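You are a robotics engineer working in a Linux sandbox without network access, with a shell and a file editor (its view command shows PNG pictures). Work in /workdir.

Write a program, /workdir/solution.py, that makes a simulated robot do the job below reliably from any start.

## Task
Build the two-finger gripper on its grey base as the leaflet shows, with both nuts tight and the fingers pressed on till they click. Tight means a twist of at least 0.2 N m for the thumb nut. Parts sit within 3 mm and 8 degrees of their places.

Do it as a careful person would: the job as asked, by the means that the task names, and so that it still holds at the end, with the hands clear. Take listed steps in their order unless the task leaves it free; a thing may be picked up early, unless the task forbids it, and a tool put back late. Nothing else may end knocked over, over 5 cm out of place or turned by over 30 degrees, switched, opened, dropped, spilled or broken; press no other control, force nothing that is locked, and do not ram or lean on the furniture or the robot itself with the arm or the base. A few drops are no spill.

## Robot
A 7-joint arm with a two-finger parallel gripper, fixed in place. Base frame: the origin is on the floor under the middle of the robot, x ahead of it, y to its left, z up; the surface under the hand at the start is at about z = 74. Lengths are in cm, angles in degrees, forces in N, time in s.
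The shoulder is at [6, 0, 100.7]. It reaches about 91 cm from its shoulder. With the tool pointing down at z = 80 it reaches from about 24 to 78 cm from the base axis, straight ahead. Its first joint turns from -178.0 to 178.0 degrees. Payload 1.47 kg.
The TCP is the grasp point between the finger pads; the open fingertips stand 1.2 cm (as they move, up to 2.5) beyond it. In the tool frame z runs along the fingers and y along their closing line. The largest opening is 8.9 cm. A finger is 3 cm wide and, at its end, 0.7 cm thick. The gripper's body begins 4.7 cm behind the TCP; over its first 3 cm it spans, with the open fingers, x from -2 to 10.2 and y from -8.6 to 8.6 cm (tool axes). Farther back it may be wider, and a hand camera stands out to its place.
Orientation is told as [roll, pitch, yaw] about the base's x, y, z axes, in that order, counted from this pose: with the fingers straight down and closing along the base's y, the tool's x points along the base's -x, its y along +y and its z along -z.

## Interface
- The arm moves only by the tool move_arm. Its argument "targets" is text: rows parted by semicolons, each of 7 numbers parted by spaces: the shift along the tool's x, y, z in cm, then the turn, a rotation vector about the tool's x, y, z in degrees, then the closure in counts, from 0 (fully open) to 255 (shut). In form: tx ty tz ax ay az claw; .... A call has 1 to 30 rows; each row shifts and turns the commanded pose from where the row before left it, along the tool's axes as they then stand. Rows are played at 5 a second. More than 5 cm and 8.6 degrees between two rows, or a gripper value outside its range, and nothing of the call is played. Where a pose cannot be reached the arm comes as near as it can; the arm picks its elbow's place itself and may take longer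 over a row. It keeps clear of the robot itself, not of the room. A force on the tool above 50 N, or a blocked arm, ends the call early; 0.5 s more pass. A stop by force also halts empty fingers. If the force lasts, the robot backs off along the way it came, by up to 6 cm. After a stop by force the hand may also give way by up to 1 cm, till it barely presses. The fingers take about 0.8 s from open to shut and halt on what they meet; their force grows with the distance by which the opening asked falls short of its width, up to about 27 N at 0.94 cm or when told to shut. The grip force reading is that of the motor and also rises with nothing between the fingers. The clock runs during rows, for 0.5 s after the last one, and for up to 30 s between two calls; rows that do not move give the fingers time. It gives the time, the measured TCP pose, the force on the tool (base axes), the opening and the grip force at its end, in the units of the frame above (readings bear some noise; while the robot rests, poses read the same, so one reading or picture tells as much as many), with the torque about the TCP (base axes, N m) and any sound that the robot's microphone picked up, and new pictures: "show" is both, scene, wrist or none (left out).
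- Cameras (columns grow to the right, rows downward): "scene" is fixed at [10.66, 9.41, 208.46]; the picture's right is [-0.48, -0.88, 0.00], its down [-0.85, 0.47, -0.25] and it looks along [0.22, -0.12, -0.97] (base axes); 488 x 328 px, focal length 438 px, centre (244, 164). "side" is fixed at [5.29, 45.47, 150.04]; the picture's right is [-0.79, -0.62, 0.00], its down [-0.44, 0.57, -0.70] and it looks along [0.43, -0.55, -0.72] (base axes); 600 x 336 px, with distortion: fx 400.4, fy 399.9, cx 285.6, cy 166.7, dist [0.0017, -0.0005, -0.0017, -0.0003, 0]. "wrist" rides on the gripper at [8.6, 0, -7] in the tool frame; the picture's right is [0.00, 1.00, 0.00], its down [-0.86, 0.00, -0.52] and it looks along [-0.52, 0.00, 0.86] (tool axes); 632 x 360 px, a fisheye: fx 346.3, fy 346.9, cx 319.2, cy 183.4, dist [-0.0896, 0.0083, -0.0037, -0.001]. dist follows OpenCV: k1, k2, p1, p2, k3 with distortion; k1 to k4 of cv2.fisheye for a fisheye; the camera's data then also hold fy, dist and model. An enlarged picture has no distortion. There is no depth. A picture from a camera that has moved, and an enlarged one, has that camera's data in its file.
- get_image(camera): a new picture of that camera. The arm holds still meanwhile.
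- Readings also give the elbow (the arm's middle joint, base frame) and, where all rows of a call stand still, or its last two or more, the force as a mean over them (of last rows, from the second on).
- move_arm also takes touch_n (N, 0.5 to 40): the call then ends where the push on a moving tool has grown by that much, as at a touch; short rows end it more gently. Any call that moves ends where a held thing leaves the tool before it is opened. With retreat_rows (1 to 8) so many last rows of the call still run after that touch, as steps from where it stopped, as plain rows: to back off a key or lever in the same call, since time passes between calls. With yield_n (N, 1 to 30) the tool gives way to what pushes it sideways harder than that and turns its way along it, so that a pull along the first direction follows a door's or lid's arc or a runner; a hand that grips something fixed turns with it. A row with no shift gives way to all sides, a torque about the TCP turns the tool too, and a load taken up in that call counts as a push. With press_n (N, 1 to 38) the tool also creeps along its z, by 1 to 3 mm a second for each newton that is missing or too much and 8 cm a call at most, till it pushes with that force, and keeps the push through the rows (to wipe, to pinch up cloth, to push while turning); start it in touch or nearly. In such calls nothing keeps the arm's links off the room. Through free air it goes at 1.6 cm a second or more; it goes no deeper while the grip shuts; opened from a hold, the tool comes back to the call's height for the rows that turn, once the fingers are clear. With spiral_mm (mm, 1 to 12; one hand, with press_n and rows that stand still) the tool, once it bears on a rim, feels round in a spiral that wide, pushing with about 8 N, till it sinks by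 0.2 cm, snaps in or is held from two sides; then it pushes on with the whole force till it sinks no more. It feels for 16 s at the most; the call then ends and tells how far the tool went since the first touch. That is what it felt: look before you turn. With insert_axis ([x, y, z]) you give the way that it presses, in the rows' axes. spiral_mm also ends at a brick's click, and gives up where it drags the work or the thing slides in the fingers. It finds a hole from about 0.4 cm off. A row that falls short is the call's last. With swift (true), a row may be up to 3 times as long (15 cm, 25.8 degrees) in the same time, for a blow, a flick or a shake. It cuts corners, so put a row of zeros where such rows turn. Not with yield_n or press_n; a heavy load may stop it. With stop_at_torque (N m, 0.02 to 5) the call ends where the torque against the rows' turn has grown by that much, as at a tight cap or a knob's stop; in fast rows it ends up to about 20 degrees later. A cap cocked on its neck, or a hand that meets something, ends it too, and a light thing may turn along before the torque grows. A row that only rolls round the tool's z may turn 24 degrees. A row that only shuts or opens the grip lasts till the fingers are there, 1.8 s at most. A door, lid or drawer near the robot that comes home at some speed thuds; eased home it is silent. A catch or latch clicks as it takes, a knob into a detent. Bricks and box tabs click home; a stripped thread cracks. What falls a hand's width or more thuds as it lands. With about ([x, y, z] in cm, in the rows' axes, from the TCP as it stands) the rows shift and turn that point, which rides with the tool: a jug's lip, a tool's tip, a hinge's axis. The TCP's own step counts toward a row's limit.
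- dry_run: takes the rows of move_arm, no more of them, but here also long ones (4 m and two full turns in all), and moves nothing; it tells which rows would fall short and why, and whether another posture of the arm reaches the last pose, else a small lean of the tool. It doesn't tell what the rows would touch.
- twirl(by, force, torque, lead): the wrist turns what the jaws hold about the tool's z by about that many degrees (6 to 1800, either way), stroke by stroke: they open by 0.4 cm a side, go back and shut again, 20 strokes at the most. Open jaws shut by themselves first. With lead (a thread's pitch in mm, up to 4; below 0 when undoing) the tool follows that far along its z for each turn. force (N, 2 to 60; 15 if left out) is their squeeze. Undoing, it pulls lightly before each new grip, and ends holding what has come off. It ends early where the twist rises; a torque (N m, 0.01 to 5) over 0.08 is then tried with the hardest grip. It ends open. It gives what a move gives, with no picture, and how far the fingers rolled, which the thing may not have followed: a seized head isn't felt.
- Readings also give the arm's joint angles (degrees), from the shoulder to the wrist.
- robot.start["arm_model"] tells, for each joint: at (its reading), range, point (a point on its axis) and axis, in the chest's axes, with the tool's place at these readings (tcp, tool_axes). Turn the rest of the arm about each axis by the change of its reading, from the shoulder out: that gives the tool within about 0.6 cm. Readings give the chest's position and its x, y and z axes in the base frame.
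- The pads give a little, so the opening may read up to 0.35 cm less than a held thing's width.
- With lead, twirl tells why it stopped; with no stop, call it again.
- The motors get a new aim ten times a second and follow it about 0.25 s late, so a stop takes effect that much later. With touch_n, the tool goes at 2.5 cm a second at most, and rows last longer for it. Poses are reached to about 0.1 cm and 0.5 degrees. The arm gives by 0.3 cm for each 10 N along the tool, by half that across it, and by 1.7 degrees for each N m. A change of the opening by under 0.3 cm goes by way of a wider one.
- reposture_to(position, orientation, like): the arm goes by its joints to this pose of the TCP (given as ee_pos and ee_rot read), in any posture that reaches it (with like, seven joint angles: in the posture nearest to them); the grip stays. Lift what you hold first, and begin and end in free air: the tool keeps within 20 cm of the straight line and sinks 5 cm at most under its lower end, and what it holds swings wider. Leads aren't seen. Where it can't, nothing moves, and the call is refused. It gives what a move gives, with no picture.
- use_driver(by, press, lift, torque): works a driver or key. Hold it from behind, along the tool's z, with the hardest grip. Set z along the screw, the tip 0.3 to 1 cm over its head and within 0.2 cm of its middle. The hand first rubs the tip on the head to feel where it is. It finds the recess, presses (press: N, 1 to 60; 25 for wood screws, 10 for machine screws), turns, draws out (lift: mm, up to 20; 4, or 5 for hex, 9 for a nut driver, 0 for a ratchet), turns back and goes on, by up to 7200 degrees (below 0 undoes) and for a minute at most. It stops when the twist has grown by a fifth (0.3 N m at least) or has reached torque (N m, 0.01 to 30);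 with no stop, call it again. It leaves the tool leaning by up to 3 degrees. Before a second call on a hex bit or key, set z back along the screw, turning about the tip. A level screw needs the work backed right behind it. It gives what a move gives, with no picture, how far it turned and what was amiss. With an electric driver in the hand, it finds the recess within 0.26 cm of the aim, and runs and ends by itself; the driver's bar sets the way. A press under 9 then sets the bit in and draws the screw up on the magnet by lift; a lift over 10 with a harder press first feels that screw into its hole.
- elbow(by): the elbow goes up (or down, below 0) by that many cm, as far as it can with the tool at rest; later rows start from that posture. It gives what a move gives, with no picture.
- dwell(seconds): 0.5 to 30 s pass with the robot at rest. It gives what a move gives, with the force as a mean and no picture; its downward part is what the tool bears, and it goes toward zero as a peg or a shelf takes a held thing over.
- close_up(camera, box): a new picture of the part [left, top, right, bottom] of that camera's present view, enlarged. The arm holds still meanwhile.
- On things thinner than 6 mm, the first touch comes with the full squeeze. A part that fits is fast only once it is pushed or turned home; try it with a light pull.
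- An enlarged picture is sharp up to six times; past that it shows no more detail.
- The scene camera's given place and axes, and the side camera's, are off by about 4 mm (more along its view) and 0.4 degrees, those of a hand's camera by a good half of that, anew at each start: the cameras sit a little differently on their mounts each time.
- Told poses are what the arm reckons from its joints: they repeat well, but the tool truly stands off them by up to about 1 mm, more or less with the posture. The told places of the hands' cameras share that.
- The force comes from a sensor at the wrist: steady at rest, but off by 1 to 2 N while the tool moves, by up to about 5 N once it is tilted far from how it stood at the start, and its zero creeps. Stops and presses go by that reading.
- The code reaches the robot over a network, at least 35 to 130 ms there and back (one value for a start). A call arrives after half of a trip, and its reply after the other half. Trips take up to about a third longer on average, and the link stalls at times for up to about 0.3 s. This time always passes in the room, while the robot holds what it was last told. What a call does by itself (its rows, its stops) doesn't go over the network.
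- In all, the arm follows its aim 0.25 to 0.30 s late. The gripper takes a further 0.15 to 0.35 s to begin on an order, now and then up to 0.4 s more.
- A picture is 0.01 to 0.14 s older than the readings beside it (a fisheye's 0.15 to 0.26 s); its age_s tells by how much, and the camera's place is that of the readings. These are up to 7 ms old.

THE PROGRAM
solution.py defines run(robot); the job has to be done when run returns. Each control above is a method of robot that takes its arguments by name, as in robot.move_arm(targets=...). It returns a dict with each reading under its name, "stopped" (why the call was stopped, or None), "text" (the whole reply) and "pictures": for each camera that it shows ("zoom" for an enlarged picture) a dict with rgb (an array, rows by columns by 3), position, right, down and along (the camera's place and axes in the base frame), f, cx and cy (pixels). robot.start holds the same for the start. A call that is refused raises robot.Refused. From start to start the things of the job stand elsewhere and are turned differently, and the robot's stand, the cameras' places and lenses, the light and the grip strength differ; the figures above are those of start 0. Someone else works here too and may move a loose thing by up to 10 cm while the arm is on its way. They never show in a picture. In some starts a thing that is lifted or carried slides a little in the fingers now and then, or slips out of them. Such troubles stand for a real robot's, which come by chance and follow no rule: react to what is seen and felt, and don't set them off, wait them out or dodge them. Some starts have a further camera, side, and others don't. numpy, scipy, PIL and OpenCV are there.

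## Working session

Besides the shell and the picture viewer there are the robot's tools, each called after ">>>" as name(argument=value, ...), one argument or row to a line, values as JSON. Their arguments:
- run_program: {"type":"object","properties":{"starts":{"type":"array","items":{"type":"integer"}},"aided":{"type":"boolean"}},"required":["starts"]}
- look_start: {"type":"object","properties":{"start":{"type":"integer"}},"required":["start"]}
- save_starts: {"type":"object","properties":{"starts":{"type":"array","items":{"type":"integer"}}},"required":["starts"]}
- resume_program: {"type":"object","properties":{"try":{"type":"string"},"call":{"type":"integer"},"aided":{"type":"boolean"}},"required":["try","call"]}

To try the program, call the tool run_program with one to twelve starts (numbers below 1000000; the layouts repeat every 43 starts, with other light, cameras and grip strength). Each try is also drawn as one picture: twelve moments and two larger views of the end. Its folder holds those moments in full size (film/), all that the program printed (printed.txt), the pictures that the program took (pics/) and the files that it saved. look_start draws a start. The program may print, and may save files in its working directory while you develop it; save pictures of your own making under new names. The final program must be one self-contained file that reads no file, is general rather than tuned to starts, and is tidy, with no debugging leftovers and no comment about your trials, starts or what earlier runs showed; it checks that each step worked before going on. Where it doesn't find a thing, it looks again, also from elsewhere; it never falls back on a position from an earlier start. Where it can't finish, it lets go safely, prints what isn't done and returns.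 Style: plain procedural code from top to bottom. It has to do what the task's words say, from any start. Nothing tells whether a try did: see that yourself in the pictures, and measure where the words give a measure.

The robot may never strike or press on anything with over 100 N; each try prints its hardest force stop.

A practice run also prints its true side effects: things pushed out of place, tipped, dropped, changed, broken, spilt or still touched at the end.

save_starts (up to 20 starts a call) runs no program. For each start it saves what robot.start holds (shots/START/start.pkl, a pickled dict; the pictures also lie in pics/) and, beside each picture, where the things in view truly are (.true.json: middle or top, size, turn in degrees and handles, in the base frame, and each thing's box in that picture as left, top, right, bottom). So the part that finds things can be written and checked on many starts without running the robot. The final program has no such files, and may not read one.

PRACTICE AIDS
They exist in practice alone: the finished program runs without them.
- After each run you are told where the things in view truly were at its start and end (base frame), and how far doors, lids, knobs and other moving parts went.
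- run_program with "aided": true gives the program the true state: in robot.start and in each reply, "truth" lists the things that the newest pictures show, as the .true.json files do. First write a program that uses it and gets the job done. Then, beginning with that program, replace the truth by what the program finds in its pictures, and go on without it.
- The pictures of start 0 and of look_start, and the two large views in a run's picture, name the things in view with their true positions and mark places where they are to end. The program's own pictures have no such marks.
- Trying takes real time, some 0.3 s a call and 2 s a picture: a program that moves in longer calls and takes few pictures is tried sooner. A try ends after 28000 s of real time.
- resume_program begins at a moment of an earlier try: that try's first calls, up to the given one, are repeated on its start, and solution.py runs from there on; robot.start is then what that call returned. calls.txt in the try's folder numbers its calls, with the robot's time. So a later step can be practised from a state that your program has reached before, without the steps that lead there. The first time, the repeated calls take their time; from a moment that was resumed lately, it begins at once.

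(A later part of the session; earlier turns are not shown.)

>>> run_program(
  starts=[43,46,52,55,57,61],
  aided=true,
)

```text
start 43: the program ran to its end; ended at 1458 s after 737 calls; force stops 0; side effects: none; picture: runs/029_start43/film.png
truly, at the start (base frame, cm): gear motor middle [61.8, -15.0, 76.8], turned -93.0 degrees; gear case middle [61.6, 15.8, 74.9], turned 13.0 degrees; brass pinion middle [44.3, -19.1, 75.1], turned -131.0 degrees; slotted cover middle [54.4, -25.8, 75.4], turned -96.0 degrees; spacer tube middle [28.5, 17.3, 75.8], turned 135.0 degrees; guide roller middle [37.7, 23.5, 74.6], turned 5.0 degrees; toothed slide middle [33.6, -36.7, 75.6], turned -146.0 degrees; finger sleeve middle [40.3, -4.2, 75.2], turned -68.0 degrees; spacer tube middle [40.2, 7.3, 75.8], turned -48.0 degrees; guide roller middle [34.7, 17.1, 74.6], turned 66.0 degrees; toothed slide middle [28.3, -13.9, 75.6], turned -42.0 degrees; finger sleeve middle [34.8, 7.1, 75.2], turned -102.0 degrees; thumb nut middle [46.9, 5.2, 75.2], turned 7.0 degrees; gripper finger middle [40.7, -10.7, 77.1], turned -28.0 degrees; thumb nut middle [38.9, 11.8, 75.2], turned -31.0 degrees; gripper finger middle [58.7, -5.3, 77.1], turned -157.0 degrees
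truly, at the end (base frame, cm): gear motor middle [49.1, -6.9, 77.8], turned -90.0 degrees; gear case middle [49.0, -7.0, 79.5], turned -90.0 degrees; brass pinion middle [49.0, -6.9, 80.3], turned -88.0 degrees; slotted cover middle [49.0, -7.0, 80.6], turned -90.0 degrees; spacer tube middle [49.0, -12.6, 76.8], turned 0.0 degrees; guide roller middle [49.0, -1.4, 79.8], turned 64.0 degrees; toothed slide middle [47.3, -8.3, 80.7], turned 89.0 degrees; finger sleeve middle [49.0, -5.1, 86.4], turned 91.0 degrees; spacer tube middle [49.0, -1.3, 76.8], turned 119.0 degrees; guide roller middle [49.0, -12.6, 79.7], turned -54.0 degrees; toothed slide middle [50.7, -5.6, 80.8], turned -91.0 degrees; finger sleeve middle [49.0, -8.8, 86.4], turned -90.0 degrees; thumb nut middle [49.0, -1.4, 82.0], turned 94.0 degrees; gripper finger middle [50.0, -5.1, 84.1], turned -89.0 degrees; thumb nut middle [49.0, -12.6, 82.0], turned 175.0 degrees; gripper finger middle [48.1, -8.8, 84.1], turned 92.0 degrees
Trying again: dropped spacer.
Trying again: dropped slide.
Trying again: dropped cover.
Trying again: dropped finger.
Trying again: dropped finger.
Trying again: the sleeve is no longer where it was.
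The gripper is built.

start 46: the program ran to its end; ended at 1635 s after 866 calls; force stops 0; side effects: none; picture: runs/029_start46/film.png
truly, at the start (base frame, cm): gear motor middle [41.5, 10.4, 76.8], turned -71.0 degrees; gear case middle [54.1, 16.9, 74.9], turned 177.0 degrees; brass pinion middle [44.3, -33.6, 75.1], turned -140.0 degrees; slotted cover middle [57.1, -33.9, 75.4], turned -88.0 degrees; spacer tube middle [33.1, 23.4, 75.8], turned -177.0 degrees; guide roller middle [41.6, 3.5, 74.6], turned 100.0 degrees; toothed slide middle [43.6, -46.4, 75.6], turned -146.0 degrees; finger sleeve middle [39.4, -16.1, 75.2], turned -68.0 degrees; spacer tube middle [32.1, -20.5, 75.8], turned 20.0 degrees; guide roller middle [56.6, -3.5, 74.6], turned 97.0 degrees; toothed slide middle [36.7, -24.2, 75.6], turned 67.0 degrees; finger sleeve middle [41.9, -0.3, 75.2], turned -58.0 degrees; thumb nut middle [29.3, 15.9, 75.2], turned 54.0 degrees; gripper finger middle [59.3, -9.5, 77.1], turned -94.0 degrees; thumb nut middle [36.9, 17.5, 75.2], turned -67.0 degrees; gripper finger middle [34.4, -14.0, 77.1], turned 49.0 degrees
truly, at the end (base frame, cm): gear motor middle [49.0, -12.0, 77.8], turned -89.0 degrees; gear case middle [49.0, -12.0, 79.5], turned 90.0 degrees; brass pinion middle [49.0, -12.0, 80.3], turned -177.0 degrees; slotted cover middle [49.0, -12.0, 80.6], turned -90.0 degrees; spacer tube middle [49.0, -6.4, 76.8], turned -178.0 degrees; guide roller middle [49.0, -17.6, 79.8], turned -79.0 degrees; toothed slide middle [50.7, -10.6, 80.7], turned -91.0 degrees; finger sleeve middle [48.6, -10.4, 87.9], turned 92.0 degrees; spacer tube middle [49.0, -17.6, 76.8], turned -2.0 degrees; guide roller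 middle [49.0, -6.4, 79.7], turned 124.0 degrees; toothed slide middle [47.3, -13.3, 80.8], turned 90.0 degrees; finger sleeve middle [49.0, -13.8, 86.4], turned 90.0 degrees; thumb nut middle [49.0, -17.6, 82.0], turned -128.0 degrees; gripper finger middle [49.9, -10.1, 84.1], turned -88.0 degrees; thumb nut middle [49.0, -6.4, 82.0], turned -146.0 degrees; gripper finger middle [48.1, -13.8, 84.1], turned 90.0 degrees
Trying again: the arm doesn't get there.
Trying again: dropped motor.
Trying again: the case is no longer where it was.
Trying again: dropped nut.
Trying again: dropped nut.
Trying again: dropped finger.
Trying again: dropped finger.
Trying again: dropped sleeve.
Stopped: a sleeve is nowhere to be seen. Not done: sleeve.

start 52: the program ran to its end; ended at 1991 s after 989 calls; force stops 0; side effects: none; picture: runs/029_start52/film.png
truly, at the start (base frame, cm): gear motor middle [43.2, 49.5, 76.8], turned -22.0 degrees; gear case middle [59.5, 53.0, 74.9], turned -68.0 degrees; brass pinion middle [56.9, 28.1, 75.1], turned -170.0 degrees; slotted cover middle [77.4, 24.0, 75.4], turned -54.0 degrees; spacer tube middle [30.1, 54.9, 75.8], turned -97.0 degrees; guide roller middle [45.4, 39.2, 74.6], turned -161.0 degrees; toothed slide middle [55.2, 21.4, 75.6], turned -36.0 degrees; finger sleeve middle [40.6, 31.4, 75.2], turned -69.0 degrees; spacer tube middle [28.4, 45.5, 75.8], turned 30.0 degrees; guide roller middle [36.6, 63.4, 74.6], turned -131.0 degrees; toothed slide middle [61.7, 21.0, 75.6], turned -35.0 degrees; finger sleeve middle [38.3, 43.1, 75.2], turned -34.0 degrees; thumb nut middle [48.3, 25.4, 75.2], turned 55.0 degrees; gripper finger middle [75.7, 38.4, 77.1], turned 99.0 degrees; thumb nut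 middle [32.8, 41.3, 75.2], turned -46.0 degrees; gripper finger middle [67.6, 32.5, 77.1], turned -20.0 degrees
truly, at the end (base frame, cm): gear motor middle [57.3, 40.3, 77.8], turned 135.0 degrees; gear case middle [57.3, 40.3, 79.5], turned 135.0 degrees; brass pinion middle [57.3, 40.3, 80.3], turned -131.0 degrees; slotted cover middle [57.3, 40.3, 80.6], turned -45.0 degrees; spacer tube middle [53.3, 44.3, 76.8], turned 18.0 degrees; guide roller middle [53.3, 44.2, 79.7], turned -11.0 degrees; toothed slide middle [57.1, 38.1, 80.8], turned 136.0 degrees; finger sleeve middle [40.6, 31.4, 75.2], turned -69.0 degrees; spacer tube middle [61.3, 36.3, 76.8], turned -60.0 degrees; guide roller middle [61.3, 36.3, 79.8], turned 124.0 degrees; toothed slide middle [57.6, 42.5, 80.7], turned -45.0 degrees; finger sleeve middle [38.3, 43.1, 75.2], turned -34.0 degrees; thumb nut middle [53.3, 44.3, 82.0], turned 37.0 degrees; gripper finger middle [58.0, 38.3, 84.1], turned 137.0 degrees; thumb nut middle [61.2, 36.3, 82.0], turned -97.0 degrees; gripper finger middle [70.3, 50.8, 75.0], turned 17.0 degrees
Trying again: dropped spacer.
Trying again: dropped spacer.
Trying again: dropped slide.
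Trying again: dropped cover.
Trying again: dropped finger.
Trying again: the finger is out of reach.
Trying again: the finger is out of reach.
Trying again: the finger is out of reach.
Trying again: the finger is out of reach.
Trying again: the finger is out of reach.
Trying again: the finger is out of reach.
Trying again: the finger is out of reach.
Trying again: the finger is out of reach.
Trying again: the finger is out of reach.
Trying again: the finger is out of reach.
Trying again: the finger is out of reach.
Trying again: the finger is out of reach.
Trying again: the finger is out of reach.
Trying again: the finger is out of reach.
Trying again: the finger is out of reach.
Trying again: the finger is out of reach.
Trying again: the finger is out of reach.
Trying again: the finger is out of reach.
Trying again: the finger is out of reach.
Stopped: a finger can't be built in. Not done: finger, sleeve.

start 55: the program ran to its end; ended at 1749 s after 635 calls; force stops 0; side effects: none; picture: runs/029_start55/film.png
truly, at the start (base frame, cm): gear motor middle [15.3, 67.5, 76.8], turned 1.0 degrees; gear case middle [27.8, 60.6, 74.9], turned -27.0 degrees; brass pinion middle [36.3, 25.6, 75.1], turned -4.0 degrees; slotted cover middle [49.3, 22.6, 75.4], turned -47.0 degrees; spacer tube middle [23.8, 45.8, 75.8], turned -174.0 degrees; guide roller middle [7.9, 43.5, 74.6], turned -45.0 degrees; toothed slide middle [58.4, 25.6, 75.6], turned -100.0 degrees; finger sleeve middle [25.6, 37.3, 75.2], turned -11.0 degrees; spacer tube middle [-5.3, 50.6, 75.8], turned -48.0 degrees; guide roller middle [37.8, 52.8, 74.6], turned -73.0 degrees; toothed slide middle [51.3, 41.0, 75.6], turned 170.0 degrees; finger sleeve middle [19.9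, 51.8, 75.2], turned -43.0 degrees; thumb nut middle [11.6, 53.3, 75.2], turned 25.0 degrees; gripper finger middle [42.9, 47.7, 77.1], turned 74.0 degrees; thumb nut middle [12.8, 28.4, 75.2], turned -148.0 degrees; gripper finger middle [55.8, 9.4, 77.1], turned -90.0 degrees
truly, at the end (base frame, cm): gear motor middle [36.0, 40.3, 77.8], turned 45.0 degrees; gear case middle [36.1, 40.3, 79.5], turned -45.0 degrees; brass pinion middle [36.0, 40.3, 80.3], turned -135.0 degrees; slotted cover middle [36.1, 40.3, 80.6], turned 135.0 degrees; spacer tube middle [32.1, 44.3, 76.8], turned -114.0 degrees; guide roller middle [32.1, 44.3, 79.8], turned 1.0 degrees; toothed slide middle [36.3, 42.4, 80.8], turned -45.0 degrees; finger sleeve middle [25.6, 37.3, 75.2], turned -11.0 degrees; spacer tube middle [40.1, 36.3, 76.8], turned 177.0 degrees; guide roller middle [40.0, 36.4, 79.8], turned 137.0 degrees; toothed slide middle [35.8, 38.2, 80.8], turned 135.0 degrees; finger sleeve middle [19.9, 51.8, 75.2], turned -43.0 degrees; thumb nut middle [29.1, 54.6, 75.2], turned -44.0 degrees; gripper finger middle [42.9, 47.7, 77.1], turned 74.0 degrees; thumb nut middle [32.1, 44.3, 82.6], turned -17.0 degrees; gripper finger middle [55.8, 9.4, 77.1], turned -90.0 degrees
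Trying again: dropped pinion.
Trying again: the arm doesn't get there.
Trying again: dropped nut.
Trying again: the nut is no longer where it was.
Trying again: the nut doesn't go in.
Trying again: the nut doesn't go in.
Trying again: the nut doesn't go in.
Trying again: the nut doesn't go in.
Trying again: the nut doesn't go in.
Trying again: the nut doesn't go in.
Trying again: the nut doesn't go in.
Trying again: the nut doesn't go in.
Trying again: the nut doesn't go in.
Trying again: the nut doesn't go in.
Stopped: a nut can't be built in. Not done: nut, finger, sleeve.

start 57: the program ran to its end; ended at 2374 s after 1413 calls; force stops 0; side effects: grip roller1 on the floor; picture: runs/029_start57/film.png
truly, at the start (base frame, cm): gear motor middle [29.8, 49.7, 76.8], turned -50.0 degrees; gear case middle [33.7, 58.4, 74.9], turned -53.0 degrees; brass pinion middle [26.9, 41.5, 75.1], turned 163.0 degrees; slotted cover middle [64.4, 21.8, 75.4], turned -47.0 degrees; spacer tube middle [34.3, 37.3, 75.8], turned 159.0 degrees; guide roller middle [55.9, 17.4, 74.6], turned -73.0 degrees; toothed slide middle [50.4, 11.8, 75.6], turned -123.0 degrees; finger sleeve middle [32.3, 26.3, 75.2], turned -13.0 degrees; spacer tube middle [8.8, 48.9, 75.8], turned 5.0 degrees; guide roller middle [21.5, 49.0, 74.6], turned 120.0 degrees; toothed slide middle [55.5, 41.4, 75.6], turned -21.0 degrees; finger sleeve middle [39.5, 27.7, 75.2], turned -73.0 degrees; thumb nut middle [38.0, 47.7, 75.2], turned 101.0 degrees; gripper finger middle [44.9, 28.3, 77.1], turned -126.0 degrees; thumb nut middle [15.1, 42.4, 75.2], turned 140.0 degrees; gripper finger middle [46.7, 53.1, 77.1], turned -77.0 degrees
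truly, at the end (base frame, cm): gear motor middle [46.7, 36.7, 77.8], turned -135.0 degrees; gear case middle [46.7, 36.7, 79.5], turned 135.0 degrees; brass pinion middle [26.9, 41.5, 75.1], turned 163.0 degrees; slotted cover middle [64.4, 21.8, 75.4], turned -47.0 degrees; spacer tube middle [50.6, 32.8, 76.8], turned 25.0 degrees; guide roller middle [50.6, 32.8, 79.8], turned -150.0 degrees; toothed slide middle [50.4, 11.8, 75.6], turned -123.0 degrees; finger sleeve middle [32.3, 26.3, 75.2], turned -13.0 degrees; spacer tube middle [42.7, 40.8, 76.8], turned 65.0 degrees; guide roller middle [-109.9, -68.5, 0.9], turned -118.0 degrees; toothed slide middle [55.5, 41.4, 75.6], turned -21.0 degrees; finger sleeve middle [39.3, 28.0, 75.2], turned -70.0 degrees; thumb nut middle [38.0, 47.7, 75.2], turned 101.0 degrees; gripper finger middle [44.9, 28.3, 77.1], turned -126.0 degrees; thumb nut middle [15.1, 42.4, 75.2], turned 140.0 degrees; gripper finger middle [46.7, 53.1, 77.1], turned -77.0 degrees
Trying again: dropped roller.
Trying again: the roller has slipped out of the fingers.
Trying again: dropped roller.
Trying again: the roller is no longer where it was.
Trying again: the fingers don't close properly on the roller.
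Trying again: the fingers don't close properly on the roller.
Trying again: the fingers meet something on the way to the roller.
Trying again: the fingers don't close properly on the roller.
Trying again: the roller is no longer where it was.
Trying again: the roller is no longer where it was.
Trying again: the roller is no longer where it was.
Trying again: the roller is no longer where it was.
Trying again: the roller is no longer where it was.
Trying again: the fingers don't close properly on the roller.
Trying again: the roller is no longer where it was.
Trying again: the roller is no longer where it was.
Trying again: the roller is no longer where it was.
Trying again: the roller is no longer where it was.
Trying again: the fingers don't close properly on the roller.
Trying again: the fingers don't close properly on the roller.
Trying again: the fingers don't close properly on the roller.
Stopped: a roller can't be built in. Not done: roller, pinion, slide, cover, nut, finger, sleeve.

start 61: the program ran to its end; ended at 1748 s after 890 calls; force stops 0; side effects: none; picture: runs/029_start61/film.png
truly, at the start (base frame, cm): gear motor middle [44.5, 15.7, 76.8], turned 84.0 degrees; gear case middle [29.4, 50.8, 74.9], turned -44.0 degrees; brass pinion middle [42.0, 47.0, 75.1], turned -122.0 degrees; slotted cover middle [57.8, 16.4, 75.4], turned -56.0 degrees; spacer tube middle [54.0, 33.8, 75.8], turned -49.0 degrees; guide roller middle [23.3, 34.7, 74.6], turned -144.0 degrees; toothed slide middle [70.1, 20.7, 75.6], turned -106.0 degrees; finger sleeve middle [41.4, 24.4, 75.2], turned -49.0 degrees; spacer tube middle [13.8, 45.4, 75.8], turned -52.0 degrees; guide roller middle [41.6, 7.5, 74.6], turned -160.0 degrees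; toothed slide middle [62.9, 27.1, 75.6], turned 69.0 degrees; finger sleeve middle [29.6, 29.4, 75.2], turned -40.0 degrees; thumb nut middle [38.3, 28.0, 75.2], turned -146.0 degrees; gripper finger middle [27.6, 23.1, 77.1], turned 92.0 degrees; thumb nut middle [30.7, 18.3, 75.2], turned 131.0 degrees; gripper finger middle [37.5, 20.6, 77.1], turned -108.0 degrees
truly, at the end (base frame, cm): gear motor middle [46.7, 29.7, 77.8], turned 45.0 degrees; gear case middle [46.7, 29.7, 79.5], turned 135.0 degrees; brass pinion middle [46.7, 29.7, 80.3], turned 48.0 degrees; slotted cover middle [46.7, 29.7, 80.6], turned -45.0 degrees; spacer tube middle [50.7, 25.7, 76.8], turned -138.0 degrees; guide roller middle [42.7, 33.6, 79.7], turned -122.0 degrees; toothed slide middle [46.5, 27.6, 80.8], turned 135.0 degrees; finger sleeve middle [48.0, 28.4, 86.4], turned -45.0 degrees; spacer tube middle [42.7, 33.6, 76.8], turned 46.0 degrees; toothed slide middle [47.0, 31.8, 80.7], turned -45.0 degrees; finger sleeve middle [45.5, 31.0, 86.4], turned -46.0 degrees; thumb nut middle [50.6, 25.7, 82.0], turned 109.0 degrees; gripper finger middle [46.1, 31.7, 84.1], turned -45.0 degrees; thumb nut middle [42.7, 33.7, 82.0], turned -179.0 degrees; gripper finger middle [47.4, 27.7, 84.1], turned 137.0 degrees; cover rest middle [57.8, 16.4, 74.6], turned -56.0 degrees
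Trying again: the motor is no longer where it was.
Trying again: dropped motor.
Trying again: dropped pinion.
Trying again: dropped slide.
Trying again: the slide is no longer where it was.
Trying again: dropped cover.
Trying again: dropped nut.
Trying again: the fingers meet something on the way to the nut.
Trying again: the fingers meet something on the way to the nut.
Trying again: the arm doesn't get there.
Trying again: dropped sleeve.
The gripper is built.
```

```bash
cd /workdir; cat > dev/ev.sh <<'E'
#!/bin/bash
# ev.sh run : events only
grep -v '   \. \|   fit \|plan_grasp\|reach_for\|\] confirm\|\] insert\|\] hunt\|\] strange\|\] examine\|plan_put_down\|take_up_play\|\] build_in\|press_home\|search .* v [0-9]' /workdir/runs/$1/log.txt | sed 's/  */ /g; s/ \[7[0-9.]*, [0-9.]*\]$//; s/ t[0-9]*\]/]/' | uniq | cut -c1-${W:-130}
E
chmod +x dev/ev.sh; dev/ev.sh 029_start55 | sed -n '/DROP nut/,$p' | head -60
```

```text
[296] DROP nut hover [-5.6 -0. 9.8]
[298] TROUBLE dropped nut
[298] TRUTH nut [-26.48 -8.15 1.29] yaw 70.0 tilt 0
[298] TRUTH nut [-5.62 -0.02 8.89] yaw -47.0 tilt 0 [81.6, 84.0]
[299] find_again nut
[309] -> []
[309] inspect_seat nut 0
[318] -> -5.57 -0.01 7.56 | -0.4 0.0 0.0
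[318] TRUTH nut [-26.48 -8.15 1.29] yaw 70.0 tilt 0
[318] TRUTH nut [-5.62 -0.02 8.89] yaw -47.0 tilt 0 [81.6, 84.0]
[318] take nut
[318] -> -26.42 -8.08 3.58 | 0.0 0.0 -45.0 2.55 [0. 0. 1.] True p0 r0 stretch 46.0 danger 0
[321] -> -26.49 -8.09 3.55 | 0.0 0.0 -45.0 2.55 [0. 0. 1.] True p0 r0 stretch 46.1 danger 0
[324] TROUBLE the nut is no longer where it was
[324] TRUTH nut [-35.25 -12.11 1.29] yaw 67.0 tilt 0
[324] TRUTH nut [-5.62 -0.02 8.89] yaw -47.0 tilt 0 [81.6, 84.0]
[325] find_again nut
[335] -> [[-36.0, -13.0], [-39.0, -16.0], [-44.0, 10.0]]
[344] search nut tilt 0 3 views [0.64, 0.04, 0.03, 0.03] [-35.3 -12.1 1.2]
[344] -> hunt 0.65 [-35.3 -12.1 1.2] tilt 0 v89
[344] -> examine 0.64 [-35.3 -12.1 1.2] tilt 0 v89
[344] TRUTH nut [-35.25 -12.11 1.29] yaw 67.0 tilt 0
[344] TRUTH nut [-5.62 -0.02 8.89] yaw -47.0 tilt 0 [81.6, 84.0]
[344] take nut
[344] -> -35.26 -12.10 3.53 | 0.0 0.0 0.0 2.55 [0. 0. 1.] True p0 r0 stretch 49.2 danger 4
[347] -> -35.27 -12.11 3.54 | 0.0 0.0 0.0 2.55 [0. 0. 1.] True p0 r0 stretch 49.2 danger 4
[351] line_up 0 0
[367] TROUBLE the nut doesn't go in
[367] TRUTH nut [-6.27 -0.09 11.29] yaw 67.0 tilt 1 [83.9, 86.4]
[367] TRUTH nut [-5.63 -0.02 8.89] yaw -88.0 tilt 0 [81.6, 84.0]
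[368] put_down
[368] -> -15.20 5.27 2.56 | 0.4 -0.4 -67.9 p-0 r1 part tilt 0 -> 0 danger 0
[373] take nut
[373] -> -15.00 5.00 3.53 | 0.0 0.0 -52.9 2.55 [0. 0. 1.] True p0 r0 stretch 51.6 danger 0
[376] -> -15.09 5.18 3.57 | 0.0 0.0 -60.0 2.55 [0. 0. 1.] True p0 r0 stretch 51.8 danger 0
[380] line_up 0 0
[396] TROUBLE the nut doesn't go in
[396] TRUTH nut [-4.71 0.47 11.29] yaw 70.0 tilt 1 [83.9, 86.4]
[396] TRUTH nut [-5.63 -0.03 8.79] yaw -137.0 tilt 0 [81.5, 83.9]
[397] put_down
[397] -> -15.15 5.24 3.08 | 0.3 -0.8 -67.9 p-1 r1 part tilt 0 -> 0 danger 0
[402] take nut
[402] -> -15.00 5.00 3.53 | 0.0 0.0 -52.9 2.55 [0. 0. 1.] True p0 r0 stretch 51.6 danger 0
[405] -> -15.06 5.25 3.59 | 0.0 0.0 -60.0 2.55 [0. 0. 1.] True p0 r0 stretch 51.8 danger 0
[409] line_up 0 0
[425] TROUBLE the nut doesn't go in
[425] TRUTH nut [-5.020e+00 1.000e-02 1.119e+01] yaw 67.0 tilt 1 [83.9, 86.4]
[425] TRUTH nut [-5.66 -0.06 8.79] yaw 160.0 tilt 0 [81.5, 83.9]
[426] put_down
[426] -> -15.19 5.24 3.30 | 0.0 -1.1 -67.9 p-1 r1 part tilt 0 -> 0 danger 0
[431] take nut
[431] -> -15.00 5.00 3.53 | 0.0 0.0 -52.9 2.55 [0. 0. 1.] True p0 r0 stretch 51.6 danger 0
[434] -> -15.03 5.10 3.54 | 0.0 0.0 -60.0 2.55 [0. 0. 1.] True p0 r0 stretch 51.7 danger 0
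[438] line_up 0 0
[454] TROUBLE the nut doesn't go in
[454] TRUTH nut [-4.31 0.31 11.19] yaw 68.0 tilt 0 [83.9, 86.3]
[454] TRUTH nut [-5.65 -0.04 8.79] yaw 92.0 tilt 0 [81.5, 83.9]
[455] put_down
[455] -> -15.17 5.26 3.28 | -0.5 -1.6 -67.9 p-2 r0 part tilt 0 -> 0 danger 0
[460] take nut
```

```bash
cd /workdir; dev/ev.sh 029_start57 | sed -n '/DROP roller/,$p' | grep -v 'inspect_seat\|None\|search' | head -90
```

```text
[133] DROP roller way [-9.3 -4.1 11.2]
[135] TROUBLE dropped roller
[135] TRUTH roller [20.28 -7.35 0.69] yaw -28.2 tilt 0
[135] TRUTH roller [ 2.31 -9.54 0.69] yaw -131.2 tilt 180
[136] find_again roller
[146] -> [[2.0, -9.0], [-12.0, 18.0], [-7.0, 19.0]]
[155] -> hunt 0.71 [ 2.2 -9.5 0.6] tilt 0 v44
[155] -> examine 0.65 [ 2.2 -9.5 0.6] tilt 0 v44
[155] TRUTH roller [20.28 -7.35 0.69] yaw -28.2 tilt 0
[155] TRUTH roller [ 2.31 -9.54 0.69] yaw -131.2 tilt 180
[155] take roller
[155] -> 20.19 -7.28 2.77 | -0.0 -0.0 -120.2 1.86 [0. 0. 0.2] True p0 r0 stretch 45.3 danger 0
[158] -> 20.19 -7.29 2.78 | -0.0 -0.0 -120.2 1.86 [0. 0. 0.2] True p0 r0 stretch 45.3 danger 0
[162] line_up 1 0
[163] TROUBLE the roller has slipped out of the fingers
[163] TRUTH roller [20.06 -7.56 0.69] yaw -30.2 tilt 0
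[163] TRUTH roller [ 2.31 -9.54 0.69] yaw -131.2 tilt 180
[164] find_again roller
[174] -> [[20.0, -8.0]]
[183] -> examine 0.78 [20. -7.4 0.6] tilt 0 v52
[183] TRUTH roller [20.06 -7.56 0.69] yaw -30.2 tilt 0
[183] TRUTH roller [ 2.31 -9.54 0.69] yaw -131.2 tilt 180
[183] take roller
[183] -> 19.96 -7.39 2.73 | -0.0 -0.0 -105.2 1.86 [0. 0. 0.2] True p0 r0 stretch 45.1 danger 0
[186] -> 19.98 -7.35 2.83 | -0.0 -0.0 -105.2 1.86 [0. 0. 0.2] True p0 r0 stretch 45.1 danger 0
[190] line_up 1 0
[199] TRUTH roller [ 5.64 -0.13 5.89] yaw -105.4 tilt 0
[199] TRUTH roller [ 2.25 -9.51 0.69] yaw -131.4 tilt 180
[199] take roller
[199] -> 2.17 -9.44 2.70 | -0.0 0.2 61.7 1.86 [0. 0. 0.2] True p0 r0 stretch 38.1 danger 50
[202] -> 2.17 -9.47 2.78 | 0.0 0.0 59.6 1.86 [0. 0. 0.2] True p0 r0 stretch 38.0 danger 50
[208] DROP roller way [-2.6 -3.7 11.1]
[210] TROUBLE dropped roller
[210] TRUTH roller [ 5.64 -0.13 5.89] yaw -105.4 tilt 0
[210] TRUTH roller [-74.41 -62.08 -72.81] yaw 107.6 tilt 91 [-0.2, 2.4]
[211] find_again roller
[221] -> [[-7.0, 19.0], [-1.0, 19.0], [-11.0, 19.0]]
[230] -> hunt 0.44 [-7.1 19.7 2. ] tilt 74 v64
[230] -> examine 0.38 [-7.1 19.7 2. ] tilt 74 v64
[230] detour 1
[231] detour 1
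[240] -> hunt 0.49 [-1.7 23. 8.4] tilt 90 v67
[240] -> examine 0.43 [-1.7 23. 8.4] tilt 90 v67
[240] detour 1
[241] detour 1
[250] -> hunt 0.47 [-9.5 18.9 3.6] tilt 88 v70
[250] -> examine 0.41 [-9.5 18.9 3.6] tilt 88 v70
[268] -> hunt 0.37 [-1.3 -2.2 6.6] tilt 78 v76
[268] -> examine 0.31 [-1.3 -2.2 6.6] tilt 78 v76
[292] -> [[-11.0, 18.0], [-49.0, -10.0], [28.0, 23.0]]
[301] -> hunt 0.47 [-9.5 18.9 3.5] tilt 88 v87
[301] -> examine 0.41 [-9.5 18.9 3.5] tilt 88 v87
[301] detour 1
[302] detour 1
[305] detour 1
[305] detour 0
[306] detour 0
[307] detour 1
[307] detour 0
[308] detour 0
[311] detour 1
[312] detour 1
[315] -> hunt 0.32 [-48.6 -11.2 2. ] tilt 81 v90
[315] -> examine 0.29 [-49.1 -10.7 0.9] tilt 90 v90
[315] detour 1
[316] detour 1
[319] detour 1
[320] detour 1
[326] -> hunt 0.29 [24.9 24.4 4.8] tilt 65 v93
[326] -> examine 0.23 [24.9 24.4 4.8] tilt 65 v93
[344] -> hunt 0.33 [-5. -1.9 5.8] tilt 75 v99
[344] -> examine 0.27 [-5. -1.9 5.8] tilt 75 v99
[368] -> [[-15.0, 28.0], [-12.0, 18.0], [-49.0, -11.0]]
[374] -> hunt 0.48 [-12.9 26.4 12.8] tilt 78 v109
[374] -> examine 0.42 [-12.9 26.4 12.8] tilt 78 v109
[374] detour 1
[375] detour 1
[384] -> hunt 0.48 [-9.6 19. 3.5] tilt 88 v112
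[384] -> examine 0.42 [-9.6 19. 3.5] tilt 88 v112
[384] detour 1
[385] detour 1
[388] detour 1
[388] detour 0
[389] detour 0
[390] detour 1
[390] detour 0
[391] detour 0
[394] detour 1
[394] detour 0
[395] detour 0
```

```bash
cd /workdir; wc -l src/*.py; ls; ls dev
```

```text
   13 src/00_head.py
   91 src/05_const.py
  154 src/10_geometry.py
   75 src/15_models.py
  111 src/20_arm.py
  149 src/30_vision.py
  184 src/35_search.py
  204 src/40_finding.py
  305 src/50_planning.py
  113 src/60_handling.py
  187 src/62_building.py
   47 src/65_fasten.py
  121 src/70_run.py
 1754 total
__pycache__
build.sh
dev
pics
runs
shots
solution.py
src
src_020
src_025
src_027
start0
__pycache__
bundle.pkl
bundle.py
bundle2.py
calib0.py
cases.py
ctx.sh
dims.py
ed.py
ev.sh
fk.py
geo.py
hooks.py
lg.sh
lib.py
mock.py
reach.py
rect.py
show.py
stats.py
t1.py
t10.py
t2.py
t3.py
t4.py
t6.py
t7.py
t8.py
t9.py
t_fit.py
truth.py
x2.py
x3.py
x4.py
x5.py
x6.py
x7.py
xlib.py
```

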